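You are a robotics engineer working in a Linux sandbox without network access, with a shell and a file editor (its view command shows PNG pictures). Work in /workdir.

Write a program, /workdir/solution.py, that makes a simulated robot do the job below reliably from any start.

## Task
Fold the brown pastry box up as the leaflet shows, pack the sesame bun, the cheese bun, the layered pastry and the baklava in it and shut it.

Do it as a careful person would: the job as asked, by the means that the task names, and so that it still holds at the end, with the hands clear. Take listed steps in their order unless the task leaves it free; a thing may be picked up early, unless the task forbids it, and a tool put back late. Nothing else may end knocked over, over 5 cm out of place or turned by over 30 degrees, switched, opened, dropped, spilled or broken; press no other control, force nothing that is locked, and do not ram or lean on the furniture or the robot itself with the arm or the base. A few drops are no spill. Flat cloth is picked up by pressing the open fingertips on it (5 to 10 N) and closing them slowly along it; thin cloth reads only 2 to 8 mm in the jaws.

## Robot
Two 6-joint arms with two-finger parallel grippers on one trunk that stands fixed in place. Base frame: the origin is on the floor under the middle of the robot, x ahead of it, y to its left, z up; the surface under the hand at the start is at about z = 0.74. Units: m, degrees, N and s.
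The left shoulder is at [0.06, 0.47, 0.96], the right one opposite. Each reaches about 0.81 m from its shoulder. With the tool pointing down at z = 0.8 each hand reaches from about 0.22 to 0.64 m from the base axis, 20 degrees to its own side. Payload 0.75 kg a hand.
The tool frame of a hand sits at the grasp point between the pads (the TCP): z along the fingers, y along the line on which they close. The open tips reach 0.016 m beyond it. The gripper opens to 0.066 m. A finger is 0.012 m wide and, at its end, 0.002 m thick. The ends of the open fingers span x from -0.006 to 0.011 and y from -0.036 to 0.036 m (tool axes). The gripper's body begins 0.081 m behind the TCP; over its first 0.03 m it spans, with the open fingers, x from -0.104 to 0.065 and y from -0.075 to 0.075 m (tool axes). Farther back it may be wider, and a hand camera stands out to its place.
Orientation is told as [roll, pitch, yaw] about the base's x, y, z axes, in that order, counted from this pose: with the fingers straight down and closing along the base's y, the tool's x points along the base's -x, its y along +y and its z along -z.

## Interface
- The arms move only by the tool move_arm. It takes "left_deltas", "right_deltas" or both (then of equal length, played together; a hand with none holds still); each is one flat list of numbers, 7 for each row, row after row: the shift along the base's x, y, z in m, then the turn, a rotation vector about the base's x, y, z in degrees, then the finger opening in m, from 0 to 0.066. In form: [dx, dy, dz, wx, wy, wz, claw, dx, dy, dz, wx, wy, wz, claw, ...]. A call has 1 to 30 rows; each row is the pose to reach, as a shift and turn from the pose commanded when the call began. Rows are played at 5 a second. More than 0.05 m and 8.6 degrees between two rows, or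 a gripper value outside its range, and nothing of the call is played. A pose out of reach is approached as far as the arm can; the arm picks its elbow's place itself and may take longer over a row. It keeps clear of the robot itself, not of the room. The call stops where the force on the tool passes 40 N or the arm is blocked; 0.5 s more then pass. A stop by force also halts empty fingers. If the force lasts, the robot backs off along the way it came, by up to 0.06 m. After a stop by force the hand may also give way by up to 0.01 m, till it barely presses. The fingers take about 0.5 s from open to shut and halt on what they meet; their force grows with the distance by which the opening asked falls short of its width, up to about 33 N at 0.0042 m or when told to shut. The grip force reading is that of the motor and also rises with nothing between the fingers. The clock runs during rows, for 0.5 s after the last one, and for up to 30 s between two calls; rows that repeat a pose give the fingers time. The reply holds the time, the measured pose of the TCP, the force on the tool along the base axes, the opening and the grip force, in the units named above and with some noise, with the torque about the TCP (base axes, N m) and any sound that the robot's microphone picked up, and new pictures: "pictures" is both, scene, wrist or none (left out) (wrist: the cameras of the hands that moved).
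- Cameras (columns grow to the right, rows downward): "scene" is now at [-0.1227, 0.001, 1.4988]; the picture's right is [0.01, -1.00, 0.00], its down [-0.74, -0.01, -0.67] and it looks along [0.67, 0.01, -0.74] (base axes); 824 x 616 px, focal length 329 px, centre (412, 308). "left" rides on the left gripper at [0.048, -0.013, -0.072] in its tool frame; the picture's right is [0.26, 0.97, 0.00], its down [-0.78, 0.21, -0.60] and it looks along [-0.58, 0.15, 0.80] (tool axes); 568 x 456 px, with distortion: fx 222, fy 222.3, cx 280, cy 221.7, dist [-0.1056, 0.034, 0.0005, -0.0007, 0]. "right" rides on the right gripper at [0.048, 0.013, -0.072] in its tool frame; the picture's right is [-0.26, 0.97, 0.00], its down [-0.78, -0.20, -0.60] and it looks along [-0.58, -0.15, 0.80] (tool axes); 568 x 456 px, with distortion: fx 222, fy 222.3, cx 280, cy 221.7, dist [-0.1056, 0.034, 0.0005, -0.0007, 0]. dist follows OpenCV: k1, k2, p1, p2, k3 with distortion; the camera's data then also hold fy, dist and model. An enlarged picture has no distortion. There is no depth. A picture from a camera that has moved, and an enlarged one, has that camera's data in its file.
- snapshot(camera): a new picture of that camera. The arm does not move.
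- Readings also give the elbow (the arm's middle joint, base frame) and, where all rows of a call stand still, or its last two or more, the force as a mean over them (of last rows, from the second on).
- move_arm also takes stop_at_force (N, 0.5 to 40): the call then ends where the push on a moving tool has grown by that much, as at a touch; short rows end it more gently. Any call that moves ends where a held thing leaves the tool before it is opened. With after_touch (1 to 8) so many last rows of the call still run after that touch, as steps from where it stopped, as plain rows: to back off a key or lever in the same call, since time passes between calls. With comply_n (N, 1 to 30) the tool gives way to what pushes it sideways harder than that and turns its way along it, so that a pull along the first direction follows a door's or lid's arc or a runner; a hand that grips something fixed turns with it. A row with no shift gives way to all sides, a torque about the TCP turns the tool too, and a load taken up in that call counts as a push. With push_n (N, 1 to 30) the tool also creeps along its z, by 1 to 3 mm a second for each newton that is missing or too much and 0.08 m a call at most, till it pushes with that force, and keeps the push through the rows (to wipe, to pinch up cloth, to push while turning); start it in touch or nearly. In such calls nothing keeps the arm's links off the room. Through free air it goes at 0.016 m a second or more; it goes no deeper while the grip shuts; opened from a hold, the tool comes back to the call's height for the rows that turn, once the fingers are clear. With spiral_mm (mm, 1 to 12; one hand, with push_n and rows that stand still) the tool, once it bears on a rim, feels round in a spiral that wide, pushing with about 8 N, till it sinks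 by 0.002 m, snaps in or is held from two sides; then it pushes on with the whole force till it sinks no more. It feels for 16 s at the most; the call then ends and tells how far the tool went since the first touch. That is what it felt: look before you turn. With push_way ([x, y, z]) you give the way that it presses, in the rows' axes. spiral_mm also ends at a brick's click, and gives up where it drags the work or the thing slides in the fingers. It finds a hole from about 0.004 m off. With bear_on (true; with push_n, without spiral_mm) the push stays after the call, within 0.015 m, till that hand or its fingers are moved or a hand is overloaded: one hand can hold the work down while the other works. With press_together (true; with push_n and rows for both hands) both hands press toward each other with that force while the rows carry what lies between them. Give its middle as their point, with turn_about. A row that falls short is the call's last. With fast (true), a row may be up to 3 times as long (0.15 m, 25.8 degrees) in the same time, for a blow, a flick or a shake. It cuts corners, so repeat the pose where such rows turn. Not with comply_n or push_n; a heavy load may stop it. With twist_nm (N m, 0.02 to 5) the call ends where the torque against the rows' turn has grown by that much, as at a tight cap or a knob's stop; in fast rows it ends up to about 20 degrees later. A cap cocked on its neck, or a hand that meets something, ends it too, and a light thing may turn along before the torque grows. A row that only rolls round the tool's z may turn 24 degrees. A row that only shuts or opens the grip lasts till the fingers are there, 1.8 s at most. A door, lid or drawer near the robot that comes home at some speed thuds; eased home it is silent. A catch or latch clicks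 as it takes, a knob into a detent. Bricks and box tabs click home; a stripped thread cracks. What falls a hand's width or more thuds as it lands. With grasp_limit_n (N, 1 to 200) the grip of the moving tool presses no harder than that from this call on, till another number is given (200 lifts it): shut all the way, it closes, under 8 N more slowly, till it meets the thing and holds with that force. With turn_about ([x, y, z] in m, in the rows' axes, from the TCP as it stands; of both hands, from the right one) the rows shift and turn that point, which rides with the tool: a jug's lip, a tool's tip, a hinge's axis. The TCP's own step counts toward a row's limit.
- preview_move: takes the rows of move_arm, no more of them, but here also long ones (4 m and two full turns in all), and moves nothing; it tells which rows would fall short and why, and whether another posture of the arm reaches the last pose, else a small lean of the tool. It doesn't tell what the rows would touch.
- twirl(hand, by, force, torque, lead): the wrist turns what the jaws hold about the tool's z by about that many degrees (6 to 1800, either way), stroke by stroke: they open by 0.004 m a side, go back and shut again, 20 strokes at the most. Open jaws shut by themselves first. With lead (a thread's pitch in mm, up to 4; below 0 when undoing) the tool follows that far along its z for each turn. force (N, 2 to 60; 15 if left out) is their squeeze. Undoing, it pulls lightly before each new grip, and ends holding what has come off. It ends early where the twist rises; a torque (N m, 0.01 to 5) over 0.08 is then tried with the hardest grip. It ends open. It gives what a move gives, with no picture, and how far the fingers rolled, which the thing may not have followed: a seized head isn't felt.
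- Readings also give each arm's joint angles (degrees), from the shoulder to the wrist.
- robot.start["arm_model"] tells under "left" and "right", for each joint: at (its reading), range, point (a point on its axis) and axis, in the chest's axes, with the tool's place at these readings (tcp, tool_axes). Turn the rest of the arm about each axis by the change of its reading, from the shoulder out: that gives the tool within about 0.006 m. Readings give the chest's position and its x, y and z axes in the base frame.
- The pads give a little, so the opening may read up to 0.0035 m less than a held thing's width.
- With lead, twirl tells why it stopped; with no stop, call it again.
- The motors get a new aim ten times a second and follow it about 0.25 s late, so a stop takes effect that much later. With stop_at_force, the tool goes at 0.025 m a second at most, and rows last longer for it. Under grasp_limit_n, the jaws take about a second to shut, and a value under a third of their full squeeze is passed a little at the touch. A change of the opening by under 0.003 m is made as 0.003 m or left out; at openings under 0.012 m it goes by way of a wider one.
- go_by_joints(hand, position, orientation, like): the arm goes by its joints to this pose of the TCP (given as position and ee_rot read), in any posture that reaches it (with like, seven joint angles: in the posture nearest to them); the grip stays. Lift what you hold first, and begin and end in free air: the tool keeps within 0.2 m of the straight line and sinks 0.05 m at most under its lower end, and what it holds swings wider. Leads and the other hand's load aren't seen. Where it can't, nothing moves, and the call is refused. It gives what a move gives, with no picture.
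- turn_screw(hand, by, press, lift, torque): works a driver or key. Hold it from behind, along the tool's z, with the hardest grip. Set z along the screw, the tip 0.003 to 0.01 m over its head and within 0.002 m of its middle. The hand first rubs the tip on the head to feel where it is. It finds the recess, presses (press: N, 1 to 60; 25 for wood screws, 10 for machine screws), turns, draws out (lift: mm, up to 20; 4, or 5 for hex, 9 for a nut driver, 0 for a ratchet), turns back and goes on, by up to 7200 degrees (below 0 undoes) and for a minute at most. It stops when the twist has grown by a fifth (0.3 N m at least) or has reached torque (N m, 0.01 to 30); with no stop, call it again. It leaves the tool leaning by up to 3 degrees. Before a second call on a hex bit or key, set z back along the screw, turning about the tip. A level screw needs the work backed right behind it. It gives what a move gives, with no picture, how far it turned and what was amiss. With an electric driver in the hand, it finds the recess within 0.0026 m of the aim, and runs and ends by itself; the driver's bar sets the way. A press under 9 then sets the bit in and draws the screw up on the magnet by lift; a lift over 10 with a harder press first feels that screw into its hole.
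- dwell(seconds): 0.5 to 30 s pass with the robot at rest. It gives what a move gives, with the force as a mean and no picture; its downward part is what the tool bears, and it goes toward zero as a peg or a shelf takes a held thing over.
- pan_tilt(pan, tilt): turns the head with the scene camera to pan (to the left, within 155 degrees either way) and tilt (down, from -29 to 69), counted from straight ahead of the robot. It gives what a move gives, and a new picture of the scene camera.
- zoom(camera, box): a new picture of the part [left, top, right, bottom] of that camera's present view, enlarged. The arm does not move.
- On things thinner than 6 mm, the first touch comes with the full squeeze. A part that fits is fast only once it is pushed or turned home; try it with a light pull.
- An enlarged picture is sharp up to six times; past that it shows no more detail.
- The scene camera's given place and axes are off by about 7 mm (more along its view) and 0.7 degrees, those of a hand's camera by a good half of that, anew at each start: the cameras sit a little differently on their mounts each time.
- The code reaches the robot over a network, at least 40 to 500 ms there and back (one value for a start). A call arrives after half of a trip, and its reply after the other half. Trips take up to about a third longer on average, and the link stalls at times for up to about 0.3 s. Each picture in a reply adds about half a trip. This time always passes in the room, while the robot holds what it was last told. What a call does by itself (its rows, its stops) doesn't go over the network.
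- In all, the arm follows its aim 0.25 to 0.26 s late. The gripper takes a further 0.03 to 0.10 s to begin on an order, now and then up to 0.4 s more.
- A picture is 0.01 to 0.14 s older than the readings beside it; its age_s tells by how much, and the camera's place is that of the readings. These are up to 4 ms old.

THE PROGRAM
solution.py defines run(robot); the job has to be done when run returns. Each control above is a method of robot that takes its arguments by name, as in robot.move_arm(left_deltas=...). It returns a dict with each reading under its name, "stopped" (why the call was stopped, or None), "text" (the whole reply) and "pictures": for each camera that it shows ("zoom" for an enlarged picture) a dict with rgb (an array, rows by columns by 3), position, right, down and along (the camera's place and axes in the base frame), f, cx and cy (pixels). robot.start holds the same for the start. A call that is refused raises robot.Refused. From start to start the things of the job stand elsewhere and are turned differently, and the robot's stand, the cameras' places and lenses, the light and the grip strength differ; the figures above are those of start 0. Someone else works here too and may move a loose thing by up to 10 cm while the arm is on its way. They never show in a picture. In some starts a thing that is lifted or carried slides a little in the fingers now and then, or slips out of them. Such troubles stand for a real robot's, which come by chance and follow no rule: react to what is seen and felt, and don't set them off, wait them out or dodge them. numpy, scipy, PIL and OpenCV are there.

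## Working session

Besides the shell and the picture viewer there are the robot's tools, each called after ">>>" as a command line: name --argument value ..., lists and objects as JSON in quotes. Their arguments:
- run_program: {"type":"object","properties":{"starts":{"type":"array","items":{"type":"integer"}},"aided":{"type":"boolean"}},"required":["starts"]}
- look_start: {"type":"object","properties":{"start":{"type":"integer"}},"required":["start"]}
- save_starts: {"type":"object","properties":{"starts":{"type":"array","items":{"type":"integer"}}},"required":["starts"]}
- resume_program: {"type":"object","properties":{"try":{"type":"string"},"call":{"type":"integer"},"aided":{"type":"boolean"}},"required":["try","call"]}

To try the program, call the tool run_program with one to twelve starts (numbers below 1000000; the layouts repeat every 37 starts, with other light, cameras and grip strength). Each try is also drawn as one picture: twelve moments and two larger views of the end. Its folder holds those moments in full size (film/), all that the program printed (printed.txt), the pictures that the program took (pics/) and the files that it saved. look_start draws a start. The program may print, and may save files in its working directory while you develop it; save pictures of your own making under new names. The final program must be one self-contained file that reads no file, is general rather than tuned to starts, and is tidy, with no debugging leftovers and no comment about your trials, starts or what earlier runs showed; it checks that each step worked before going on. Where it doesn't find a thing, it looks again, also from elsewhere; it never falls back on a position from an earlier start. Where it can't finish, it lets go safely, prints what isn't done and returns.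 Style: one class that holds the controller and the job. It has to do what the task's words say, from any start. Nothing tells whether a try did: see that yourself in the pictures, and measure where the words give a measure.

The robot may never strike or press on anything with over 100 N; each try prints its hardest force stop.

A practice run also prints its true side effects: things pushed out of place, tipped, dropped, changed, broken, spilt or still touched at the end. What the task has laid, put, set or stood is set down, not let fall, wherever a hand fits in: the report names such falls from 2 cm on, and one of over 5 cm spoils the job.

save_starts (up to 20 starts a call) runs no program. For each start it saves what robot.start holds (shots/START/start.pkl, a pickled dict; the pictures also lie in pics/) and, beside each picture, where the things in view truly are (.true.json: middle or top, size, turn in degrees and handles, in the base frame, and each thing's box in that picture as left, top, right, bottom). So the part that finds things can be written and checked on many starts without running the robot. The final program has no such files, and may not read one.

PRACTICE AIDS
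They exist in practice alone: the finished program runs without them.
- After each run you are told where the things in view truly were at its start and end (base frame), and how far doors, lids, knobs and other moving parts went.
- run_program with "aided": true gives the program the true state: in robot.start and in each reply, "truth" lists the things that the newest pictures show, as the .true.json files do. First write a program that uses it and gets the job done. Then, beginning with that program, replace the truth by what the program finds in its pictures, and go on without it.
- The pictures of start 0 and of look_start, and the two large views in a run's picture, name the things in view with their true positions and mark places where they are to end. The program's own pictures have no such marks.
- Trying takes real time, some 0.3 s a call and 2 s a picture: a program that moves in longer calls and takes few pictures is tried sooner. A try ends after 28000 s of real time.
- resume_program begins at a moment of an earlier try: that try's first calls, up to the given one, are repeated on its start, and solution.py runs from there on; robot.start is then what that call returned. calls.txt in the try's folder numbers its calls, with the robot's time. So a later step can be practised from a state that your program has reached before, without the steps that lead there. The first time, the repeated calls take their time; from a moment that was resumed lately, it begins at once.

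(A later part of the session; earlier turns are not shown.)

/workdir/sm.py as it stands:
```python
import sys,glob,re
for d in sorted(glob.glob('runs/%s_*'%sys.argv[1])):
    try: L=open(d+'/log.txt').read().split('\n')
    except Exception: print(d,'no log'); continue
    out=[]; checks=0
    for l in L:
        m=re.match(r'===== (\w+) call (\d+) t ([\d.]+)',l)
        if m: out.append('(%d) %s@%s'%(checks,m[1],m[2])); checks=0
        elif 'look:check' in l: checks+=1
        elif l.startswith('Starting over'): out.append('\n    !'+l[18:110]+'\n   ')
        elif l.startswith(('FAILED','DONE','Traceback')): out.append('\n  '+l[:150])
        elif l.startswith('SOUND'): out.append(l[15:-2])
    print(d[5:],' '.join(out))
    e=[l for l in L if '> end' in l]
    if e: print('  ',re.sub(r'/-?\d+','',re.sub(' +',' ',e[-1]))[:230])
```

>>> run_program --starts '[153,122,150,191,196,198,202,203]' --aided true

```text
start 153: the program ran to its end; ended at 996 s after 400 calls; force stops 0; side effects: none; picture: runs/094_start153/film.png
truly, at the start (base frame, m): brown pastry box middle [0.357, 0.152, 0.741], turned 4.0 degrees; sesame bun middle [0.457, -0.235, 0.759], turned -149.0 degrees; brown pastry box inside top [0.356, 0.154, 0.743], turned 4.0 degrees; cheese bun middle [0.441, -0.366, 0.759], turned -149.0 degrees; layered pastry middle [0.387, -0.277, 0.757], turned -149.0 degrees; baklava middle [0.511, -0.324, 0.756], turned -149.0 degrees; pastry pan middle [0.449, -0.3, 0.744], turned -149.0 degrees; brown pastry box left front ear middle [0.251, 0.028, 0.741], turned to -0.0 degrees (shut 90.0, open 0.0); brown pastry box front wall middle [0.364, 0.034, 0.741], turned to -0.0 degrees (shut 90.0, open 0.0); brown pastry box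 wall top middle [0.366, 0.005, 0.741], turned to -0.0 degrees (shut 90.0, open 0.0); brown pastry box left side middle [0.244, 0.145, 0.741], turned to 0.0 degrees (shut 90.0, open 0.0); brown pastry box inner wall middle [0.368, -0.025, 0.741], turned to -0.0 degrees (shut 90.0, open 0.0); brown pastry box right front ear middle [0.477, 0.042, 0.741], turned to -0.0 degrees (shut 90.0, open 0.0); brown pastry box right side middle [0.47, 0.16, 0.741], turned to 0.0 degrees (shut 90.0, open 0.0); brown pastry box left back ear middle [0.236, 0.262, 0.741], turned to 0.0 degrees (shut 90.0, open 0.0); brown pastry box back wall middle [0.349, 0.27, 0.741], turned to -0.0 degrees (shut 90.0, open 0.0)
truly, at the end (base frame, m): brown pastry box middle [0.35, 0.098, 0.741], turned -2.0 degrees; brown pastry box inside top [0.35, 0.1, 0.743], turned -2.0 degrees; pastry pan middle [0.449, -0.3, 0.744], turned -149.0 degrees; red napkin middle [0.579, 0.675, 0.761], its own corners [[0.563, 0.674, 0.751], [0.668, 0.68, 0.741], [0.531, 0.612, 0.752], [0.474, 0.661, 0.741]], 18% lying open; brown pastry box left back ear middle [0.296, 0.188, 0.768], turned to 89.5 degrees (shut 90.0, open 0.0); brown pastry box back wall middle [0.353, 0.19, 0.768], turned to 87.6 degrees (shut 90.0, open 0.0); brown pastry box right back ear middle [0.41, 0.185, 0.768], turned to 89.5 degrees (shut 90.0, open 0.0)
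truly, parts that move: brown pastry box left front ear turns from 90 (shut) to 0 (open) degrees: -0 at the start, -78.3 to 150.3 on the way, 89.6 at the end; brown pastry box front wall turns from 90 (shut) to 0 (open) degrees: -0 at the start, -1.8 to 90.4 on the way, 89.5 at the end; brown pastry box wall top turns from 90 (shut) to 0 (open) degrees: -0 at the start, -0.1 to 95 on the way, 94.8 at the end; brown pastry box left side turns from 90 (shut) to 0 (open) degrees: 0 at the start, 0 to 161 on the way, 89.8 at the end; brown pastry box inner wall turns from 90 (shut) to 0 (open) degrees: -0 at the start, -0 to 109.6 on the way, 84.4 at the end; brown pastry box right front ear turns from 90 (shut) to 0 (open) degrees: -0 at the start, -75.7 to 151.7 on the way, 89.6 at the end; brown pastry box right side turns from 90 (shut) to 0 (open) degrees: 0 at the start, 0 to 160.2 on the way, 89.9 at the end; brown pastry box left back ear turns from 90 (shut) to 0 (open) degrees: 0 at the start, -78.3 to 153.4 on the way, 89.5 at the end

start 122: the program ran to its end; ended at 974 s after 413 calls; force stops 0; side effects: none; picture: runs/094_start122/film.png
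truly, at the start (base frame, m): brown pastry box middle [0.322, 0.151, 0.741], turned 19.0 degrees; sesame bun middle [0.297, -0.23, 0.759], turned -9.0 degrees; brown pastry box inside top [0.322, 0.153, 0.743], turned 19.0 degrees; cheese bun middle [0.395, -0.14, 0.759], turned -9.0 degrees; layered pastry middle [0.378, -0.243, 0.757], turned -9.0 degrees; baklava middle [0.314, -0.127, 0.756], turned -9.0 degrees; pastry pan middle [0.346, -0.185, 0.744], turned -9.0 degrees; brown pastry box inner wall middle [0.38, -0.017, 0.741], turned to -0.0 degrees (shut 90.0, open 0.0); brown pastry box wall top middle [0.37, 0.011, 0.741], turned to -0.0 degrees (shut 90.0, open 0.0); brown pastry box left front ear middle [0.254, 0.003, 0.741], turned to -0.0 degrees (shut 90.0, open 0.0); brown pastry box left side middle [0.215, 0.114, 0.741], turned to 0.0 degrees (shut 90.0, open 0.0); brown pastry box front wall middle [0.361, 0.039, 0.741], turned to -0.0 degrees (shut 90.0, open 0.0); brown pastry box left back ear middle [0.177, 0.226, 0.741], turned to 0.0 degrees (shut 90.0, open 0.0); brown pastry box back wall middle [0.284, 0.263, 0.741], turned to -0.0 degrees (shut 90.0, open 0.0); brown pastry box right side middle [0.429, 0.188, 0.741], turned to -0.0 degrees (shut 90.0, open 0.0); brown pastry box right front ear middle [0.467, 0.077, 0.741], turned to -0.0 degrees (shut 90.0, open 0.0)
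truly, at the end (base frame, m): brown pastry box middle [0.353, 0.102, 0.741], turned -1.0 degrees; brown pastry box inside top [0.353, 0.104, 0.743], turned -1.0 degrees; brown pastry box left back ear middle [0.297, 0.191, 0.768], turned to 89.5 degrees (shut 90.0, open 0.0); brown pastry box back wall middle [0.354, 0.195, 0.768], turned to 87.5 degrees (shut 90.0, open 0.0); brown pastry box right back ear middle [0.411, 0.189, 0.768], turned to 89.5 degrees (shut 90.0, open 0.0); pastry pan middle [0.346, -0.185, 0.744], turned -9.0 degrees; red napkin middle [0.579, 0.725, 0.761], its own corners [[0.563, 0.724, 0.751], [0.668, 0.73, 0.741], [0.531, 0.662, 0.752], [0.474, 0.711, 0.741]], 18% lying open
truly, parts that move: brown pastry box inner wall turns from 90 (shut) to 0 (open) degrees: -0 at the start, -0 to 109.2 on the way, 89.6 at the end; brown pastry box wall top turns from 90 (shut) to 0 (open) degrees: -0 at the start, -0.1 to 95 on the way, 89.6 at the end; brown pastry box left front ear turns from 90 (shut) to 0 (open) degrees: -0 at the start, -76.4 to 151.8 on the way, 89.6 at the end; brown pastry box left side turns from 90 (shut) to 0 (open) degrees: 0 at the start, 0 to 160.4 on the way, 89.5 at the end; brown pastry box front wall turns from 90 (shut) to 0 (open) degrees: -0 at the start, -1 to 90.5 on the way, 89.5 at the end; brown pastry box left back ear turns from 90 (shut) to 0 (open) degrees: 0 at the start, -76.3 to 152.7 on the way, 89.5 at the end; brown pastry box back wall turns from 90 (shut) to 0 (open) degrees: -0 at the start, -0 to 87.5 on the way, 87.5 at the end; brown pastry box right side turns from 90 (shut) to 0 (open) degrees: -0 at the start, -0 to 160.5 on the way, 90.1 at the end

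start 150: the program ran to its end; ended at 680 s after 299 calls; force stops 0; side effects: pastry box front is still touched; pastry box inner is still touched; picture: runs/094_start150/film.png
truly, at the start (base frame, m): brown pastry box middle [0.34, 0.149, 0.741], turned -10.0 degrees; sesame bun middle [0.328, -0.268, 0.759], turned 34.0 degrees; brown pastry box inside top [0.34, 0.151, 0.743], turned -10.0 degrees; cheese bun middle [0.337, -0.136, 0.759], turned 34.0 degrees; layered pastry middle [0.396, -0.222, 0.757], turned 34.0 degrees; baklava middle [0.27, -0.182, 0.756], turned 34.0 degrees; brown pastry box front wall middle [0.32, 0.033, 0.741], turned to -0.0 degrees (shut 90.0, open 0.0); brown pastry box wall top middle [0.315, 0.003, 0.741], turned to -0.0 degrees (shut 90.0, open 0.0); brown pastry box right side middle [0.452, 0.13, 0.741], turned to -0.0 degrees (shut 90.0, open 0.0); brown pastry box right front ear middle [0.432, 0.014, 0.741], turned to -0.0 degrees (shut 90.0, open 0.0); brown pastry box left side middle [0.228, 0.168, 0.741], turned to -0.0 degrees (shut 90.0, open 0.0); brown pastry box inner wall middle [0.31, -0.026, 0.741], turned to -0.0 degrees (shut 90.0, open 0.0); brown pastry box left front ear middle [0.209, 0.052, 0.741], turned to -0.0 degrees (shut 90.0, open 0.0); brown pastry box back wall middle [0.36, 0.266, 0.741], turned to -0.0 degrees (shut 90.0, open 0.0); pastry pan middle [0.333, -0.202, 0.744], turned 34.0 degrees; brown pastry box right back ear middle [0.471, 0.246, 0.741], turned to 0.0 degrees (shut 90.0, open 0.0)
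truly, at the end (base frame, m): brown pastry box middle [0.265, 0.564, 0.971], turned 46.0 degrees; sesame bun middle [0.328, -0.268, 0.759], turned 34.0 degrees; brown pastry box inside top [0.264, 0.566, 0.971], turned 46.0 degrees; cheese bun middle [0.337, -0.136, 0.759], turned 34.0 degrees; layered pastry middle [0.396, -0.222, 0.757], turned 34.0 degrees; baklava middle [0.27, -0.182, 0.756], turned 34.0 degrees; brown pastry box front wall middle [0.311, 0.515, 1.041], turned to 88.1 degrees (shut 90.0, open 0.0); brown pastry box wall top middle [0.298, 0.526, 1.063], turned to 67.3 degrees (shut 90.0, open 0.0); brown pastry box right side middle [0.315, 0.634, 0.998], turned to 90.0 degrees (shut 90.0, open 0.0); brown pastry box left side middle [0.194, 0.511, 0.991], turned to 90.0 degrees (shut 90.0, open 0.0); brown pastry box right back ear middle [0.241, 0.669, 0.951], turned to 86.7 degrees (shut 90.0, open 0.0); brown pastry box left back ear middle [0.161, 0.588, 0.946], turned to 86.5 degrees (shut 90.0, open 0.0); brown pastry box back wall middle [0.194, 0.638, 0.912], turned to 1.6 degrees (shut 90.0, open 0.0); brown pastry box lid middle [0.125, 0.708, 0.856], turned to -1.7 degrees (shut 90.0, open 0.0); brown pastry box right lid wing middle [0.195, 0.783, 0.858], turned to 0.1 degrees (shut 90.0, open 0.0); brown pastry box left lid wing middle [0.051, 0.637, 0.85], turned to 0.9 degrees (shut 90.0, open 0.0)
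truly, parts that move: brown pastry box front wall turns from 90 (shut) to 0 (open) degrees: -0 at the start, -1.3 to 90.4 on the way, 88.1 at the end; brown pastry box wall top turns from 90 (shut) to 0 (open) degrees: -0 at the start, -0.1 to 75.3 on the way, 67.3 at the end; brown pastry box right side turns from 90 (shut) to 0 (open) degrees: -0 at the start, -0 to 160.3 on the way, 90 at the end; brown pastry box right front ear turns from 90 (shut) to 0 (open) degrees: -0 at the start, -76.2 to 150 on the way, 89.5 at the end; brown pastry box left side turns from 90 (shut) to 0 (open) degrees: -0 at the start, -0 to 160.9 on the way, 90 at the end; brown pastry box inner wall turns from 90 (shut) to 0 (open) degrees: -0 at the start, -0 to 109.8 on the way, 91.4 at the end; brown pastry box left front ear turns from 90 (shut) to 0 (open) degrees: -0 at the start, -78 to 152.5 on the way, 89.5 at the end; brown pastry box back wall turns from 90 (shut) to 0 (open) degrees: -0 at the start, -0 to 18.1 on the way, 1.6 at the end

start 191: the program ran to its end; ended at 1019 s after 410 calls; force stops 0; side effects: none; picture: runs/094_start191/film.png
truly, at the start (base frame, m): brown pastry box middle [0.328, 0.223, 0.741], turned 7.0 degrees; sesame bun middle [0.439, -0.078, 0.759], turned -151.0 degrees; brown pastry box inside top [0.327, 0.225, 0.743], turned 7.0 degrees; cheese bun middle [0.418, -0.208, 0.759], turned -151.0 degrees; layered pastry middle [0.368, -0.118, 0.757], turned -151.0 degrees; baklava middle [0.49, -0.169, 0.756], turned -151.0 degrees; brown pastry box right side middle [0.44, 0.237, 0.741], turned to -0.0 degrees (shut 90.0, open 0.0); pastry pan middle [0.429, -0.143, 0.744], turned -151.0 degrees; brown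 pastry box right front ear middle [0.454, 0.12, 0.741], turned to -0.0 degrees (shut 90.0, open 0.0); brown pastry box right back ear middle [0.425, 0.354, 0.741], turned to 0.0 degrees (shut 90.0, open 0.0); brown pastry box front wall middle [0.342, 0.106, 0.741], turned to -0.0 degrees (shut 90.0, open 0.0); brown pastry box back wall middle [0.313, 0.341, 0.741], turned to -0.0 degrees (shut 90.0, open 0.0); brown pastry box wall top middle [0.346, 0.076, 0.741], turned to -0.0 degrees (shut 90.0, open 0.0); brown pastry box inner wall middle [0.349, 0.047, 0.741], turned to -0.0 degrees (shut 90.0, open 0.0); brown pastry box left side middle [0.215, 0.209, 0.741], turned to -0.0 degrees (shut 90.0, open 0.0); brown pastry box left front ear middle [0.23, 0.093, 0.741], turned to -0.0 degrees (shut 90.0, open 0.0)
truly, at the end (base frame, m): brown pastry box middle [0.344, 0.105, 0.741], turned 0.0 degrees; brown pastry box inside top [0.344, 0.106, 0.743], turned 0.0 degrees; brown pastry box back wall middle [0.344, 0.197, 0.768], turned to 87.6 degrees (shut 90.0, open 0.0); brown pastry box left back ear middle [0.287, 0.193, 0.768], turned to 89.5 degrees (shut 90.0, open 0.0); brown pastry box right back ear middle [0.401, 0.193, 0.768], turned to 89.5 degrees (shut 90.0, open 0.0)
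truly, parts that move: brown pastry box right side turns from 90 (shut) to 0 (open) degrees: -0 at the start, -0 to 160.4 on the way, 90 at the end; brown pastry box right front ear turns from 90 (shut) to 0 (open) degrees: -0 at the start, -76.2 to 151.3 on the way, 89.6 at the end; brown pastry box right back ear turns from 90 (shut) to 0 (open) degrees: 0 at the start, -76.2 to 155 on the way, 89.5 at the end; brown pastry box front wall turns from 90 (shut) to 0 (open) degrees: -0 at the start, -2.4 to 90.4 on the way, 89.5 at the end; brown pastry box back wall turns from 90 (shut) to 0 (open) degrees: -0 at the start, -0.3 to 87.6 on the way, 87.6 at the end; brown pastry box wall top turns from 90 (shut) to 0 (open) degrees: -0 at the start, -0.1 to 95 on the way, 90.5 at the end; brown pastry box inner wall turns from 90 (shut) to 0 (open) degrees: -0 at the start, -0 to 110.1 on the way, 88.8 at the end; brown pastry box left side turns from 90 (shut) to 0 (open) degrees: -0 at the start, -0 to 161 on the way, 90.8 at the end

start 196: the program ran to its end; ended at 1047 s after 402 calls; force stops 0; side effects: none; picture: runs/094_start196/film.png
truly, at the start (base frame, m): brown pastry box middle [0.322, 0.151, 0.741], turned 19.0 degrees; sesame bun middle [0.297, -0.229, 0.759], turned -9.0 degrees; brown pastry box inside top [0.322, 0.153, 0.743], turned 19.0 degrees; cheese bun middle [0.395, -0.14, 0.759], turned -9.0 degrees; layered pastry middle [0.378, -0.243, 0.757], turned -9.0 degrees; baklava middle [0.314, -0.127, 0.756], turned -9.0 degrees; pastry pan middle [0.346, -0.185, 0.744], turned -9.0 degrees; brown pastry box front wall middle [0.361, 0.039, 0.741], turned to -0.0 degrees (shut 90.0, open 0.0); brown pastry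 box wall top middle [0.37, 0.011, 0.741], turned to -0.0 degrees (shut 90.0, open 0.0); brown pastry box inner wall middle [0.38, -0.017, 0.741], turned to -0.0 degrees (shut 90.0, open 0.0); brown pastry box right front ear middle [0.467, 0.077, 0.741], turned to -0.0 degrees (shut 90.0, open 0.0); brown pastry box left front ear middle [0.254, 0.003, 0.741], turned to -0.0 degrees (shut 90.0, open 0.0); brown pastry box right side middle [0.429, 0.188, 0.741], turned to -0.0 degrees (shut 90.0, open 0.0); brown pastry box left side middle [0.215, 0.114, 0.741], turned to 0.0 degrees (shut 90.0, open 0.0); brown pastry box back wall middle [0.284, 0.263, 0.741], turned to -0.0 degrees (shut 90.0, open 0.0); brown pastry box right back ear middle [0.391, 0.299, 0.741], turned to 0.0 degrees (shut 90.0, open 0.0)
truly, at the end (base frame, m): brown pastry box middle [0.35, 0.099, 0.741], turned 0.0 degrees; brown pastry box inside top [0.35, 0.101, 0.743], turned 0.0 degrees; brown pastry box back wall middle [0.35, 0.192, 0.768], turned to 87.5 degrees (shut 90.0, open 0.0); brown pastry box left back ear middle [0.292, 0.188, 0.768], turned to 89.5 degrees (shut 90.0, open 0.0); brown pastry box right back ear middle [0.407, 0.187, 0.768], turned to 89.5 degrees (shut 90.0, open 0.0)
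truly, parts that move: brown pastry box front wall turns from 90 (shut) to 0 (open) degrees: -0 at the start, -2.2 to 90.5 on the way, 89.5 at the end; brown pastry box wall top turns from 90 (shut) to 0 (open) degrees: -0 at the start, -0.1 to 95 on the way, 90.2 at the end; brown pastry box inner wall turns from 90 (shut) to 0 (open) degrees: -0 at the start, -0 to 109.5 on the way, 89.1 at the end; brown pastry box right front ear turns from 90 (shut) to 0 (open) degrees: -0 at the start, -76.6 to 150.9 on the way, 89.6 at the end; brown pastry box left front ear turns from 90 (shut) to 0 (open) degrees: -0 at the start, -77.3 to 151.3 on the way, 89.6 at the end; brown pastry box right side turns from 90 (shut) to 0 (open) degrees: -0 at the start, -0 to 160.5 on the way, 90.1 at the end; brown pastry box left side turns from 90 (shut) to 0 (open) degrees: 0 at the start, 0 to 160.7 on the way, 89.5 at the end; brown pastry box back wall turns from 90 (shut) to 0 (open) degrees: -0 at the start, -0.1 to 87.5 on the way, 87.5 at the end

start 198: the program ran to its end; ended at 1053 s after 424 calls; force stops 0; side effects: none; picture: runs/094_start198/film.png
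truly, at the start (base frame, m): brown pastry box middle [0.521, 0.216, 0.741], turned 9.0 degrees; sesame bun middle [0.482, -0.166, 0.759], turned -14.0 degrees; brown pastry box inside top [0.521, 0.218, 0.743], turned 9.0 degrees; cheese bun middle [0.587, -0.085, 0.759], turned -14.0 degrees; layered pastry middle [0.561, -0.186, 0.757], turned -14.0 degrees; baklava middle [0.507, -0.065, 0.756], turned -14.0 degrees; brown pastry box left side middle [0.409, 0.198, 0.741], turned to 0.0 degrees (shut 90.0, open 0.0); brown pastry box left back ear middle [0.391, 0.315, 0.741], turned to 0.0 degrees (shut 90.0, open 0.0); brown pastry box left front ear middle [0.428, 0.082, 0.741], turned to -0.0 degrees (shut 90.0, open 0.0); brown pastry box back wall middle [0.502, 0.333, 0.741], turned to -0.0 degrees (shut 90.0, open 0.0); brown pastry box front wall middle [0.54, 0.099, 0.741], turned to -0.0 degrees (shut 90.0, open 0.0); brown pastry box left lid wing middle [0.383, 0.432, 0.741], turned to 0.0 degrees (shut 90.0, open 0.0); brown pastry box wall top middle [0.544, 0.07, 0.741], turned to -0.0 degrees (shut 90.0, open 0.0); brown pastry box inner wall middle [0.549, 0.041, 0.741], turned to -0.0 degrees (shut 90.0, open 0.0); brown pastry box lid middle [0.485, 0.445, 0.741], turned to 0.0 degrees (shut 90.0, open 0.0); brown pastry box right side middle [0.633, 0.234, 0.741], turned to 0.0 degrees (shut 90.0, open 0.0)
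truly, at the end (base frame, m): brown pastry box middle [0.348, 0.11, 0.741], turned -1.0 degrees; brown pastry box inside top [0.348, 0.112, 0.743], turned -1.0 degrees; brown pastry box left back ear middle [0.292, 0.2, 0.768], turned to 89.5 degrees (shut 90.0, open 0.0); brown pastry box back wall middle [0.35, 0.203, 0.768], turned to 87.6 degrees (shut 90.0, open 0.0); brown pastry box right back ear middle [0.407, 0.198, 0.768], turned to 89.5 degrees (shut 90.0, open 0.0)
truly, parts that move: brown pastry box left side turns from 90 (shut) to 0 (open) degrees: 0 at the start, 0 to 160.8 on the way, 89.9 at the end; brown pastry box left back ear turns from 90 (shut) to 0 (open) degrees: 0 at the start, -77.7 to 154.6 on the way, 89.5 at the end; brown pastry box left front ear turns from 90 (shut) to 0 (open) degrees: -0 at the start, -77.7 to 152.7 on the way, 89.6 at the end; brown pastry box back wall turns from 90 (shut) to 0 (open) degrees: -0 at the start, -0 to 87.6 on the way, 87.6 at the end; brown pastry box front wall turns from 90 (shut) to 0 (open) degrees: -0 at the start, -0.8 to 90.4 on the way, 89.5 at the end; brown pastry box left lid wing turns from 90 (shut) to 0 (open) degrees: 0 at the start, 0 to 158.7 on the way, 89.5 at the end; brown pastry box wall top turns from 90 (shut) to 0 (open) degrees: -0 at the start, -0.1 to 95 on the way, 89.9 at the end; brown pastry box inner wall turns from 90 (shut) to 0 (open) degrees: -0 at the start, -0 to 109.3 on the way, 89.3 at the end

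start 202: the program ran to its end; ended at 1015 s after 434 calls; force stops 0; side effects: none; picture: runs/094_start202/film.png
truly, at the start (base frame, m): brown pastry box middle [0.344, 0.017, 0.741], turned -29.0 degrees; sesame bun middle [0.369, -0.236, 0.759], turned -122.0 degrees; brown pastry box inside top [0.345, 0.019, 0.743], turned -29.0 degrees; cheese bun middle [0.414, -0.361, 0.759], turned -122.0 degrees; layered pastry middle [0.325, -0.306, 0.757], turned -122.0 degrees; baklava middle [0.457, -0.291, 0.756], turned -122.0 degrees; pastry pan middle [0.391, -0.299, 0.744], turned -122.0 degrees; brown pastry box front wall middle [0.286, -0.086, 0.741], turned to -0.0 degrees (shut 90.0, open 0.0); brown pastry box left side middle [0.245, 0.072, 0.741], turned to -0.0 degrees (shut 90.0, open 0.0); brown pastry box left front ear middle [0.188, -0.03, 0.741], turned to -0.0 degrees (shut 90.0, open 0.0); brown pastry box wall top middle [0.272, -0.112, 0.741], turned to -0.0 degrees (shut 90.0, open 0.0); brown pastry box inner wall middle [0.257, -0.138, 0.741], turned to 0.0 degrees (shut 90.0, open 0.0); brown pastry box right side middle [0.443, -0.038, 0.741], turned to -0.0 degrees (shut 90.0, open 0.0); brown pastry box right front ear middle [0.385, -0.141, 0.741], turned to -0.0 degrees (shut 90.0, open 0.0); brown pastry box back wall middle [0.402, 0.12, 0.741], turned to -0.0 degrees (shut 90.0, open 0.0); brown pastry box left back ear middle [0.302, 0.175, 0.741], turned to 0.0 degrees (shut 90.0, open 0.0)
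truly, at the end (base frame, m): brown pastry box middle [0.349, 0.108, 0.741], turned -1.0 degrees; brown pastry box inside top [0.349, 0.11, 0.743], turned -1.0 degrees; pastry pan middle [0.391, -0.299, 0.744], turned -122.0 degrees; brown pastry box left back ear middle [0.293, 0.197, 0.768], turned to 89.5 degrees (shut 90.0, open 0.0); brown pastry box back wall middle [0.351, 0.201, 0.768], turned to 87.6 degrees (shut 90.0, open 0.0); brown pastry box right back ear middle [0.408, 0.195, 0.768], turned to 89.5 degrees (shut 90.0, open 0.0); red napkin middle [0.629, 0.625, 0.761], its own corners [[0.613, 0.624, 0.751], [0.718, 0.63, 0.741], [0.581, 0.562, 0.752], [0.524, 0.611, 0.741]], 18% lying open
truly, parts that move: brown pastry box front wall turns from 90 (shut) to 0 (open) degrees: -0 at the start, -2.8 to 90.5 on the way, 89.5 at the end; brown pastry box left side turns from 90 (shut) to 0 (open) degrees: -0 at the start, -0 to 160.8 on the way, 89.8 at the end; brown pastry box left front ear turns from 90 (shut) to 0 (open) degrees: -0 at the start, -77.9 to 152.9 on the way, 89.6 at the end; brown pastry box wall top turns from 90 (shut) to 0 (open) degrees: -0 at the start, -0.1 to 95 on the way, 94.7 at the end; brown pastry box inner wall turns from 90 (shut) to 0 (open) degrees: 0 at the start, 0 to 109.6 on the way, 84.5 at the end; brown pastry box right side turns from 90 (shut) to 0 (open) degrees: -0 at the start, -0 to 159.9 on the way, 89.8 at the end; brown pastry box right front ear turns from 90 (shut) to 0 (open) degrees: -0 at the start, -74.8 to 150 on the way, 89.6 at the end; brown pastry box back wall turns from 90 (shut) to 0 (open) degrees: -0 at the start, -0 to 87.6 on the way, 87.6 at the end

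start 203: the program ran to its end; ended at 1075 s after 410 calls; force stops 0; side effects: none; picture: runs/094_start203/film.png
truly, at the start (base frame, m): brown pastry box middle [0.267, 0.122, 0.741], turned -8.0 degrees; sesame bun middle [0.444, -0.15, 0.759], turned -117.0 degrees; brown pastry box inside top [0.267, 0.124, 0.743], turned -8.0 degrees; cheese bun middle [0.499, -0.27, 0.759], turned -117.0 degrees; layered pastry middle [0.407, -0.224, 0.757], turned -117.0 degrees; baklava middle [0.536, -0.197, 0.756], turned -117.0 degrees; brown pastry box right side middle [0.379, 0.106, 0.741], turned to -0.0 degrees (shut 90.0, open 0.0); brown pastry box right front ear middle [0.362, -0.011, 0.741], turned to -0.0 degrees (shut 90.0, open 0.0); brown pastry box front wall middle [0.25, 0.005, 0.741], turned to -0.0 degrees (shut 90.0, open 0.0); brown pastry box wall top middle [0.245, -0.025, 0.741], turned to -0.0 degrees (shut 90.0, open 0.0); brown pastry box inner wall middle [0.241, -0.054, 0.741], turned to -0.0 degrees (shut 90.0, open 0.0); brown pastry box right back ear middle [0.396, 0.222, 0.741], turned to 0.0 degrees (shut 90.0, open 0.0); brown pastry box back wall middle [0.284, 0.239, 0.741], turned to -0.0 degrees (shut 90.0, open 0.0); pastry pan middle [0.472, -0.21, 0.744], turned -117.0 degrees; brown pastry box left back ear middle [0.172, 0.255, 0.741], turned to 0.0 degrees (shut 90.0, open 0.0); brown pastry box right lid wing middle [0.402, 0.339, 0.741], turned to 0.0 degrees (shut 90.0, open 0.0)
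truly, at the end (base frame, m): brown pastry box middle [0.355, 0.104, 0.741], turned -1.0 degrees; brown pastry box inside top [0.355, 0.106, 0.743], turned -1.0 degrees; brown pastry box left back ear middle [0.299, 0.194, 0.768], turned to 89.5 degrees (shut 90.0, open 0.0); brown pastry box back wall middle [0.356, 0.197, 0.768], turned to 87.6 degrees (shut 90.0, open 0.0); brown pastry box right back ear middle [0.414, 0.192, 0.768], turned to 89.5 degrees (shut 90.0, open 0.0); red napkin middle [0.579, 0.725, 0.761], its own corners [[0.563, 0.724, 0.751], [0.668, 0.73, 0.741], [0.531, 0.662, 0.752], [0.474, 0.711, 0.741]], 18% lying open
truly, parts that move: brown pastry box right side turns from 90 (shut) to 0 (open) degrees: -0 at the start, -0 to 160.1 on the way, 90 at the end; brown pastry box right front ear turns from 90 (shut) to 0 (open) degrees: -0 at the start, -75.6 to 150 on the way, 89.6 at the end; brown pastry box front wall turns from 90 (shut) to 0 (open) degrees: -0 at the start, -3 to 90.5 on the way, 89.5 at the end; brown pastry box wall top turns from 90 (shut) to 0 (open) degrees: -0 at the start, -0.1 to 95 on the way, 94.8 at the end; brown pastry box inner wall turns from 90 (shut) to 0 (open) degrees: -0 at the start, -0 to 109 on the way, 84.4 at the end; brown pastry box right back ear turns from 90 (shut) to 0 (open) degrees: 0 at the start, -75.5 to 155.3 on the way, 89.5 at the end; brown pastry box back wall turns from 90 (shut) to 0 (open) degrees: -0 at the start, -0 to 87.6 on the way, 87.6 at the end; brown pastry box left back ear turns from 90 (shut) to 0 (open) degrees: 0 at the start, -76.4 to 156.4 on the way, 89.5 at the end
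```

```bash
cd /workdir; cp final_v091.py solution.py; cp -r src src_v094; python3 sm.py 094; grep -n "=====" runs/094_start150/log.txt
```

```text
094_start122 (0) s0@0 (0) s1@19 (3) s2@116 (4) s3@161 click, click (3) s4@219 (3) s5@253 (4) s6@290 (1) s7@302 (5) s8@392 (1) end@412 
  DONE t 968.8
    > end [413] true [0.353, 0.102, 0.741] -1.0 tilt 0 est-true [-6.9 -1.4] -0.4 fw=89.5? top=89.6? in=89.6? bw=88 lid=92? flap=88? S+=90? S-=90? W+=89? W-=89? E+f=90? E+b=90 E-f=90? E-b=90
094_start150 (0) s0@0 (0) s1@19 (3) s2@105 (4) s3@150 
    !the box is not in sight.
    
  FAILED building the front wall the box is not in sight
    > end [299] true [0.265, 0.564, 0.971] 46.0 tilt 30 est-true [ 185.5 -687.3] -33.8 fw=88.1 top=67.3 in=91.4 bw=2 lid=-2? S+=90 S-=90 W-=1? E+f=90 E+b=87 E-f=90 E-b=86
094_start153 (0) s0@0 (0) s1@19 (3) s2@105 (4) s3@150 click, click (3) s4@207 (3) s5@241 (4) s6@278 (1) s7@290 (5) s8@379 (1) end@399 
  DONE t 989.3
    > end [400] true [0.35, 0.098, 0.741] -2.0 tilt 0 est-true [-2. 1.9] -1.3 fw=89.5? top=94.8? in=84.4? bw=88 lid=93? flap=87? S+=90? S-=90? W+=89? W-=89? E+f=90? E+b=90 E-f=90? E-b=90
094_start191 (0) s0@0 (0) s1@19 (3) s2@105 (4) s3@150 click, click (3) s4@207 (3) s5@251 (4) s6@288 (1) s7@300 (5) s8@389 (1) end@409 
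  DONE t 1011.8
    > end [410] true [0.344, 0.105, 0.741] 0.0 tilt 0 est-true [ 2.1 -5.5] -0.9 fw=89.5? top=90.5? in=88.8? bw=88 lid=92? flap=88? S+=90? S-=91? W+=89? W-=90? E+f=90? E+b=90 E-f=90? E-b=90
094_start196 (0) s0@0 (0) s1@19 (3) s2@105 (4) s3@150 click, click (3) s4@207 (3) s5@241 (4) s6@278 (1) s7@290 (5) s8@381 (1) end@401 
  DONE t 1040.2
    > end [402] true [0.35, 0.099, 0.741] 0.0 tilt 0 est-true [-5.2 -2.6] -0.2 fw=89.5? top=90.2? in=89.1? bw=88 lid=92? flap=88? S+=90? S-=90? W+=90? W-=90? E+f=90? E+b=90 E-f=90? E-b=90
094_start198 (0) s0@0 (0) s1@19 (3) s2@127 (4) s3@172 click, click (3) s4@230 (3) s5@264 (4) s6@302 (1) s7@314 (5) s8@403 (1) end@423 
  DONE t 1046.9
    > end [424] true [0.348, 0.11, 0.741] -1.0 tilt 0 est-true [ 1.7 -2.5] -0.7 fw=89.5? top=89.9? in=89.3? bw=88 lid=92? flap=88? S+=90? S-=90? W+=90? W-=90? E+f=90? E+b=90 E-f=90? E-b=90
094_start202 (0) s0@0 (0) s1@19 (3) s2@117 (4) s3@162 click, click (4) s4@241 (3) s5@275 (4) s6@312 (1) s7@324 (5) s8@413 (1) end@433 
  DONE t 1008.4
    > end [434] true [0.349, 0.108, 0.741] -1.0 tilt 0 est-true [-0.4 -3.7] -0.9 fw=89.5? top=94.7? in=84.5? bw=88 lid=92? flap=88? S+=90? S-=90? W+=89? W-=89? E+f=90? E+b=90 E-f=90? E-b=90
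094_start203 (0) s0@0 (0) s1@19 (3) s2@115 (4) s3@160 click, click (3) s4@217 (3) s5@251 (4) s6@289 (1) s7@301 (5) s8@389 (1) end@409 
  DONE t 1068.0
    > end [410] true [0.355, 0.104, 0.741] -1.0 tilt 0 est-true [-6.4 0.7] -1.0 fw=89.5? top=94.8? in=84.4? bw=88 lid=92? flap=88? S+=90? S-=90? W+=90? W-=90? E+f=90? E+b=90 E-f=90? E-b=90
1:===== s0 call 0 t 0.0
23:===== s1 call 19 t 66.5
92:===== s2 call 105 t 238.9
120:===== s3 call 150 t 365.3
```

```bash
cd /workdir; sed -n '120,$p' runs/094_start150/log.txt | cut -c1-250 | sed 's/  */ /g' | grep -v SETTLE | head -90
```

```text
===== s3 call 150 t 365.3
 bring_to [350. 150. 0.] from [410.3 168.8 -2.4]
 > look:confirm_box [152] true [0.414, 0.164, 0.742] -3.0 tilt 0 est-true [-3.9 4.5] -2.5 q 0.94 bw=2/0 lid=-2/0 S+=88/86 S-=91/90 W-=1/0 E+f=85/86 E+b=88/87 E-f=86/85 E-b=88/87
[153] hover:1084 l B [88.1 -0.3 40.9] err [-1.1 -0.6 0.9] F [0.7 0.8 1.3] g 26.5 q [ 35 47 67 1 64 121]
[154] grip_wall:1157 l B [87.9 -0.4 39.8] err [-1.4 -0.7 -0.2] F [-0.1 -0.5 6.6] g 2.0 q [ 35 47 68 1 63 122]
[155] lead:1169 l B [ 32.6 -14.3 40. ] err [ 2.7 2.6 -0. ] F [ 5.7 -3.5 -0.4] g 2.0 q [ 39 40 81 1 57 129]
[156] release_wall:1160 l B [90.2 1.9 39. ] err [ 1. 1.6 -1. ] F [ 5.4 -3.5 -1.2] g 26.0 q [ 40 40 81 1 57 130]
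 > look:bring_to [160] true [0.36, 0.149, 0.742] 0.0 tilt 0 est-true [-3.9 3.7] -0.0 q 0.92 bw=2/0 lid=-2/0 S+=90?/86 S-=91?/90 W-=1/0 E+f=85?/86 E+b=88/87 E-f=86?/85 E-b=88/87
 > look:confirm_box [162] true [0.36, 0.149, 0.742] 0.0 tilt 0 est-true [-3.9 3.7] -0.0 q 0.91 bw=2/0 lid=-2/0 S+=90/86 S-=91/90 W-=1/0 E+f=85/86 E+b=88/87 E-f=86/85 E-b=88/87
[163] hover:1084 l B [86.3 48.6 40.1] err [-2.7 -1.5 0.1] F [-0.7 1.1 1.3] g 26.0 q [ 22 32 105 47 39 77]
[164] grip_wall:1157 l B [86.9 48.5 39.1] err [-2.1 -1.6 -0.9] F [ 0. -0.5 3.9] g 2.0 q [ 22 32 105 47 39 77]
 > look:confirm_box [166] true [0.361, 0.149, 0.741] 0.0 tilt 0 est-true [-3.8 3.7] -0.1 q 0.93 bw=2/0 lid=-2/0 S+=89/86 S-=91/90 W-=1?/0 E+f=85/86 E+b=88/87 E-f=86/85 E-b=88/87
[167] hover:1084 r B [ -15.4 -118.9 19.2] err [ 0.6 -0.8 -0.3] F [ 1. -0.2 0.3] g 0.0 q [ 55 44 85 33 30 119]
[168] press_down:1099 r B [ -16.1 -119.2 7.9] err [-0. -1.1 2.4] F [-1.7 -5.4 25.9] g 0.0 q [ 55 46 85 34 29 117]
[169] crease_by_tipping:1234 l B [ 88.9 -27.5 132.1] err [-0.2 2.9 -0.5] F [-6.7 7.6 1. ] g 2.0 q [ 47 51 44 -12 98 136]
[170] crease_by_tipping:1236 l B [87.1 29.3 83.9] err [-1.9 1.5 -2.1] F [ 3.7 -3.1 -3.2] g 2.0 q [ 33 30 91 11 53 117]
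[171] crease_by_tipping:1237 r B [ -14. -158.1 73.3] err [ 2. -0. -1.5] F [ 3.1 3.7 -1.8] g 0.0 q [ 52 33 94 32 33 118]
[172] crease_by_tipping:1238 l B [90.3 53.1 40.1] err [1.3 3.1 0.1] F [ 0.2 -0.2 1.8] g 2.0 q [ 22 32 104 46 39 77]
[173] release_wall:1160 l B [90.2 52.8 39.8] err [ 1.2 2.8 -0.2] F [-0.9 -0.6 1.8] g 26.0 q [ 22 32 104 47 39 77]
 > look:check [179] true [0.366, 0.152, 0.741] 0.0 tilt 0 est-true [-3.8 3.7] -0.7 q 0.79 fw=19.2?/22 top=0.3?/-2 in=0.1?/-2 bw=3/0 lid=-2/0 S+=90?/86 S-=90?/90 W-=1/0 E+f=84?/86 E+b=88/87 E-f=86?/85 E-b=88/87
 bring_to [350. 145. 0.] from [362.2 155.7 -0.7]
 > look:confirm_box [181] true [0.366, 0.152, 0.741] 0.0 tilt 0 est-true [-3.9 3.6] -0.7 q 0.80 fw=19.2/22 top=0.3/-2 in=0.1/-2 bw=3/0 lid=-2/0 S+=90/86 S-=90/90 W-=1/0 E+f=84/86 E+b=88/87 E-f=86/85 E-b=88/87
[182] hover:1084 l B [87.3 -1.2 40.4] err [-1.7 -1.2 0.4] F [-0.3 -0.1 1.3] g 26.0 q [ 39 41 79 1 58 128]
[183] grip_wall:1157 l B [87.2 -1.4 39.8] err [-1.8 -1.5 -0.2] F [ 0.1 -1.6 5.3] g 2.0 q [ 39 41 79 1 58 128]
[184] lead:1169 l B [78.3 -6.9 40.1] err [1.2 2.8 0.1] F [ 4.8 -3.5 -1.5] g 2.0 q [ 40 40 81 1 57 129]
[185] release_wall:1160 l B [89.6 2. 40.1] err [0.5 2. 0.1] F [ 3.9 -3.6 -2.3] g 26.0 q [ 40 40 80 1 57 130]
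 > look:bring_to [189] true [0.358, 0.146, 0.741] 0.0 tilt 0 est-true [-4.2 3.9] -0.3 q 0.82 fw=19.2?/22 top=0.3?/-2 in=0.1?/-2 bw=2/0 lid=-2/0 S+=90?/86 S-=90?/90 W-=1/0 E+f=84?/86 E+b=88/87 E-f=86?/85 E-b=88/87
 > look:confirm_box [191] true [0.358, 0.146, 0.741] 0.0 tilt 0 est-true [-3.9 3.8] -0.3 q 0.84 fw=19.2/22 top=0.3/-2 in=0.1/-2 bw=2/0 lid=-2/0 S+=90/86 S-=90/90 W-=1/0 E+f=84/86 E+b=88/87 E-f=86/85 E-b=88/87
[192] hover:1084 l B [-1.7 26.4 19.8] err [-1.4 0.3 0.6] F [ 0.3 -0.6 1.4] g 0.0 q [ 33 30 111 39 39 90]
[193] press_down:1099 l B [-2.8 28.2 5.3] err [-2.6 2.1 0.1] F [-3.6 4.4 24.7] g 0.0 q [ 33 32 111 40 38 89]
 > look:hold_floor [194] true [0.358, 0.146, 0.741] 0.0 tilt 0 est-true [-3.8 3.6] -0.3 q 0.82 fw=19.2/22 top=0.3/-2 in=0.1?/-2 bw=2/0 lid=-2/0 S+=90/86 S-=90/90 W-=1?/0 E+f=84/86 E+b=88/87 E-f=86/85 E-b=88/87
[196] hover:1084 r B [ 0.4 -217.2 28.8] err [ 0.4 -1.3 -0.5] F [-0.1 -0.6 2.2] g 12.1 q [ 43 34 108 62 27 -11]
[197] stand_front_wall_up:1382 r B [ 4.4 -89.3 103.2] err [ 4.4 -2.7 -0.3] F [-2.3 -5.2 1.6] g 63.6 q [52 38 85 36 34 27]
[198] roll_inner_wall:1395 r B [ 0.2 -77.3 21.1] err [0.2 5.2 0.6] F [ 2.3 4.3 -3.8] g 15.5 q [ 71 59 55 -38 59 90]
[199] roll_inner_wall:1396 r B [ 0.3 -80.3 21.5] err [0.3 2.2 1. ] F [ -4. -10.6 4.2] g 11.9 q [ 71 60 54 -37 61 89]
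[200] draw_down:1408 r B [ 0.1 -81.1 21.5] err [0.1 1.4 1. ] F [ 1.1 5.1 -0.2] g 11.4 q [ 71 60 54 -37 61 89]
[201] draw_down:1409 r B [ 0.5 -81. 21.3] err [0.5 1.5 0.8] F [ -6.5 -15.9 7.1] g 11.1 q [ 71 60 52 -37 62 89]
[202] draw_down:1410 r B [ 2.5 -81.5 7.9] err [ 2.5 1. -5.1] F [-1.4 -6. 13.5] g 11.2 q [ 71 62 52 -37 61 89]
[203] roll_inner_wall:1401 r B [ 1.1 -61.5 17. ] err [ 1.1 -1. -2. ] F [ 0.5 0.5 -2.7] g 50.2 q [ 71 60 54 -37 60 89]
 > look:check [208] true [0.361, 0.146, 0.741] 0.0 tilt 0 est-true [-4.6 4.3] 0.4 q 0.83 fw=89.7?/87 top=69.8?/81 in=107.7?/104 bw=2/0 lid=-2/0 S+=90?/86 S-=90?/90 W-=1/0 E+f=90?/86 E+b=88/87 E-f=90?/85 E-b=87/87
 > look:confirm_box [210] true [0.361, 0.146, 0.741] 0.0 tilt 0 est-true [-5.4 3.8] 0.3 q 0.78 fw=89.7/90 top=69.8/90 in=107.7/90 bw=2/0 lid=-2/0 S+=90/86 S-=90/90 W-=1/0 E+f=90/86 E+b=88/87 E-f=90/85 E-b=87/87
[211] hover:1084 r B [ -1.6 -80.9 72.2] err [-2.5 0.6 -0.3] F [-0.3 0.2 0.9] g 60.2 q [ 56 45 72 24 41 130]
[212] press_down:1099 r B [ -1.7 -80.9 58.5] err [-2.6 0.6 0. ] F [ 0.7 0.2 21.4] g 60.2 q [ 55 46 73 25 39 128]
[213] seat_tabs:1416 r B [ -1.5 -81.1 58.5] err [-2.4 0.4 0. ] F [-2.1 -2.1 31.4] g 60.2 q [ 55 46 73 25 39 129]
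 > look:check [217] true [0.36, 0.142, 0.741] 1.0 tilt 0 est-true [-4. 3.8] 0.6 q 0.83 fw=89.7?/87 top=70.1?/86 in=107.1?/98 bw=2/0 lid=-2/0 S+=90?/86 S-=90?/90 W-=1/0 E+f=90?/86 E+b=88/87 E-f=90?/85 E-b=87/87
 > look:confirm_box [219] true [0.36, 0.142, 0.741] 1.0 tilt 0 est-true [-4.4 3.5] 0.6 q 0.83 fw=89.7/87 top=70.1/86 in=107.1/98 bw=2/0 lid=-2/0 S+=90/86 S-=90/90 W-=1/0 E+f=90/86 E+b=88/87 E-f=90/85 E-b=87/87
[220] hover:1084 l B [ -0.5 -88.2 26.5] err [-1. -0.4 0.5] F [ 0.5 -0.9 1.6] g 25.8 q [54 44 77 1 58 54]
[221] grip_wall:1157 l B [ -1.1 -87.6 25.4] err [-1.7 0.1 -0.6] F [-2.1 3.3 2.3] g 8.3 q [54 44 76 1 58 54]
[222] draw_down:1408 l B [ -1. -86.2 24.3] err [-1.6 1.6 -1.7] F [-2.6 3.3 3.1] g 11.6 q [54 44 77 1 58 54]
[223] draw_down:1409 l B [ -1. -86.2 24.2] err [-1.6 1.6 -1.8] F [-1.8 2.5 2.1] g 10.2 q [54 44 77 1 58 54]
[224] draw_down:1410 l B [ -1. -85.7 9.1] err [-1.5 2. -3.9] F [ 0.7 -2.1 11.3] g 10.5 q [54 46 77 1 56 54]
[225] release_wall:1160 l B [ -2.2 -84.4 6.4] err [-2.8 3.3 -6.6] F [ 0.9 -0.8 -0.2] g 26.5 q [54 46 77 1 56 54]
 > look:check [229] true [0.36, 0.144, 0.741] 0.0 tilt 0 est-true [-4.3 3.8] 0.3 q 0.87 fw=89.8?/87 top=69.6?/87 in=108.4?/98 bw=2/0 lid=-2/0 S+=90?/86 S-=90?/90 W-=1/0 E+f=90?/86 E+b=87/87 E-f=90?/85 E-b=87/87
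 > look:confirm_box [231] true [0.36, 0.144, 0.741] 0.0 tilt 0 est-true [-5.3 3.2] 0.2 q 0.79 fw=89.8/90 top=69.6/90 in=108.4/90 bw=2/0 lid=-2/0 S+=90/86 S-=90/90 W-=1/0 E+f=90/86 E+b=87/87 E-f=90/85 E-b=87/87
[232] hover:1084 r B [ 1. -81.3 73. ] err [-0.2 0.1 0.5] F [0.9 1.1 1.9] g 60.2 q [ 55 44 73 24 41 130]
[233] press_down:1099 r B [ 1.6 -80.7 61.7] err [0.4 0.6 3.2] F [ 0.1 -1.6 23.4] g 60.2 q [ 55 46 73 26 39 128]
[234] seat_tabs:1416 r B [ 1.5 -81. 61.5] err [0.3 0.3 3. ] F [ 1.1 0.7 33.5] g 59.7 q [ 55 46 73 26 39 128]
 > look:check [238] true [0.36, 0.14, 0.741] 0.0 tilt 0 est-true [-4.5 4.5] 0.3 q 0.86 fw=89.8?/87 top=69.7?/83 in=108.3?/101 bw=2/0 lid=-2/0 S+=90?/86 S-=90?/90 W-=1/0 E+f=90?/86 E+b=87/87 E-f=90?/85 E-b=87/87
 > look:confirm_box [240] true [0.36, 0.14, 0.741] 0.0 tilt 0 est-true [-5.1 4.3] 0.2 q 0.79 fw=89.8/87 top=69.7/83 in=108.3/101 bw=2/0 lid=-2/0 S+=90/86 S-=90/90 W-=1/0 E+f=90/86 E+b=87/87 E-f=90/85 E-b=87/87
[241] hover:1084 l B [ 0.3 -87.5 26.6] err [-0.3 0.3 0.6] F [ 0.2 -0.7 1.7] g 26.5 q [54 44 77 1 57 54]
[242] grip_wall:1157 l B [ 0.6 -87.1 25.5] err [-0.1 0.7 -0.5] F [-1.1 0.5 5.2] g 8.3 q [54 44 77 1 57 54]
[243] draw_down:1408 l B [ -0.5 -86. 24.6] err [-1.1 1.8 -1.4] F [0.5 0.2 2.9] g 11.2 q [54 44 77 1 57 54]
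[244] draw_down:1409 l B [ -0.4 -86.3 24.5] err [-1.1 1.5 -1.5] F [-0.8 0.2 2.8] g 10.5 q [54 44 77 1 57 54]
[245] draw_down:1410 l B [ -1.6 -84.9 7. ] err [-2.3 3. -6. ] F [ 2. -2.8 9.7] g 11.2 q [54 46 77 1 56 54]
[246] release_wall:1160 l B [ -2.7 -83.6 6.8] err [-3.4 4.2 -6.2] F [-1.6 2.6 0.1] g 26.4 q [54 46 77 1 56 54]
 > look:check [250] true [0.358, 0.143, 0.741] 0.0 tilt 0 est-true [-4. 3.9] 0.1 q 0.86 fw=89.7?/87 top=69.8?/89 in=107.4?/96 bw=2/0 lid=-2/0 S+=90?/86 S-=90?/90 W-=1/0 E+f=90?/86 E+b=87/87 E-f=90?/85 E-b=87/87
 > look:confirm_box [252] true [0.358, 0.143, 0.741] 0.0 tilt 0 est-true [-5.1 3.4] -0.1 q 0.77 fw=89.7/90 top=69.8/90 in=107.4/90 bw=2/0 lid=-2/0 S+=90/86 S-=90/90 W-=1/0 E+f=90/86 E+b=87/87 E-f=90/85 E-b=87/87
[253] hover:1084 r B [ -0.8 -80.5 72.9] err [-2.1 0.9 0.4] F [0.9 0.3 1.7] g 60.2 q [ 56 44 74 24 40 130]
[254] press_down:1099 r B [ -0. -80.2 59.7] err [-1.4 1.3 1.2] F [ 0.5 0.9 21.4] g 60.2 q [ 55 45 74 26 38 128]
[255] seat_tabs:1416 r B [ 0.1 -80.4 59.7] err [-1.2 1.1 1.2] F [ 3.6 5. 31.5] g 60.2 q [ 55 45 74 26 38 128]
 > look:check [259] true [0.358, 0.14, 0.741] 0.0 tilt 0 est-true [-4.1 4.4] 0.1 q 0.84 fw=89.7?/87 top=69.8?/85 in=107.2?/100 bw=2/0 lid=-2/0 S+=90?/86 S-=90?/90 W-=1/0 E+f=90?/86 E+b=87/87 E-f=90?/85 E-b=87/87
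 > look:confirm_box [261] true [0.358, 0.14, 0.741] 0.0 tilt 0 est-true [-3.6 4.2] 0.1 q 0.83 fw=89.7/87 top=69.8/85 in=107.2/100 bw=2/0 lid=-2/0 S+=90/86 S-=90/90 W-=1/0 E+f=90/86 E+b=87/87 E-f=90/85 E-b=87/87
[262] hover:1084 l B [ -2.1 -87.7 27.1] err [-1.4 0.1 1.1] F [-0.8 -0.8 2. ] g 26.4 q [54 44 77 1 58 54]
[263] grip_wall:1157 l B [ -2.2 -86.8 25.1] err [-1.5 1.1 -0.9] F [-2.1 2. 3.6] g 8.3 q [54 44 77 1 58 54]
[264] draw_down:1408 l B [ -2. -86.4 24.5] err [-1.3 1.5 -1.5] F [-1.6 1.5 3. ] g 11.6 q [54 44 77 1 57 54]
[265] draw_down:1409 l B [ -1.8 -86.5 24.4] err [-1.2 1.4 -1.6] F [ 0.1 -0.3 4.4] g 11.2 q [54 44 77 1 57 54]
[266] draw_down:1410 l B [ -3.7 -84.3 7.1] err [-3. 3.5 -5.9] F [ 0.2 -1.6 8.7] g 12.2 q [54 46 78 1 55 54]
[267] release_wall:1160 l B [ -4.4 -82.5 6.8] err [-3.8 5.4 -6.2] F [-2.2 2.5 0.7] g 26.2 q [54 46 77 1 56 54]
 > look:check [271] true [0.358, 0.143, 0.741] 0.0 tilt 0 est-true [-4.5 4.2] -0.1 q 0.84 fw=89.6?/87 top=69.8?/87 in=106.4?/97 bw=2/0 lid=-2/0 S+=90?/86 S-=90?/90 W-=1/0 E+f=90?/86 E+b=87/87 E-f=90?/85 E-b=87/87
 > look:confirm_box [273] true [0.358, 0.143, 0.741] 0.0 tilt 0 est-true [-3.8 4. ] 0.0 q 0.77 fw=89.6/90 top=69.8/90 in=106.4/90 bw=2/0 lid=-2/0 S+=90/86 S-=90/90 W-=1/0 E+f=90/86 E+b=87/87 E-f=90/85 E-b=87/87
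[274] hover:1084 r B [ -2.3 -81.6 73. ] err [-1.4 0.2 0.5] F [0. 1.4 0.8] g 60.2 q [ 56 44 74 24 40 130]
[275] press_down:1099 r B [ -1.7 -81.7 61.7] err [-0.8 0.1 3.2] F [-1.2 -3.2 19.6] g 60.2 q [ 56 45 74 25 38 129]
[276] seat_tabs:1416 r B [ -1.5 -81.8 61.5] err [-0.6 -0.1 3. ] F [ 1.9 1.9 33.1] g 60.2 q [ 55 45 75 26 38 129]
 > look:check [280] true [0.357, 0.142, 0.741] 0.0 tilt 0 est-true [-3.8 4.1] -0.1 q 0.81 fw=89.6?/87 top=69.9?/75 in=106.3?/74 bw=2/0 lid=-2/0 S+=90?/86 S-=90?/90 W-=1/0 E+f=90?/86 E+b=87/87 E-f=90?/85 E-b=87/87
 > look:confirm_box [282] true [0.357, 0.142, 0.741] 0.0 tilt 0 est-true [-4.4 3.8] -0.2 q 0.78 fw=89.6/87 top=69.9/75 in=106.3/74 bw=2/0 lid=-2/0 S+=90/86 S-=90/90 W-=1/0 E+f=90/86 E+b=87/87 E-f=90/85 E-b=87/87
[283] hover:1084 l B [ 0.2 -86. 26.9] err [-0.5 1.8 0.9] F [ 0.5 -0.3 2.2] g 26.2 q [54 43 78 1 57 54]
[284] grip_wall:1157 l B [ 0.4 -86.4 26.4] err [-0.3 1.4 0.4] F [1. 0.3 5.6] g 8.3 q [54 43 78 1 57 54]
[285] draw_down:1408 l B [ -1.3 -85.3 25.2] err [-2. 2.4 -0.8] F [-0.4 1.1 4.9] g 11.6 q [54 44 78 1 57 54]
[286] draw_down:1409 l B [ -1.2 -85.4 25.2] err [-1.9 2.3 -0.8] F [1.1 0.6 4.9] g 11.7 q [54 44 78 1 57 54]
[287] draw_down:1410 l B [ -1.7 -84.2 9. ] err [-2.4 3.5 -4. ] F [-0.1 -1.4 11.4] g 13.3 q [54 45 78 1 55 54]
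```

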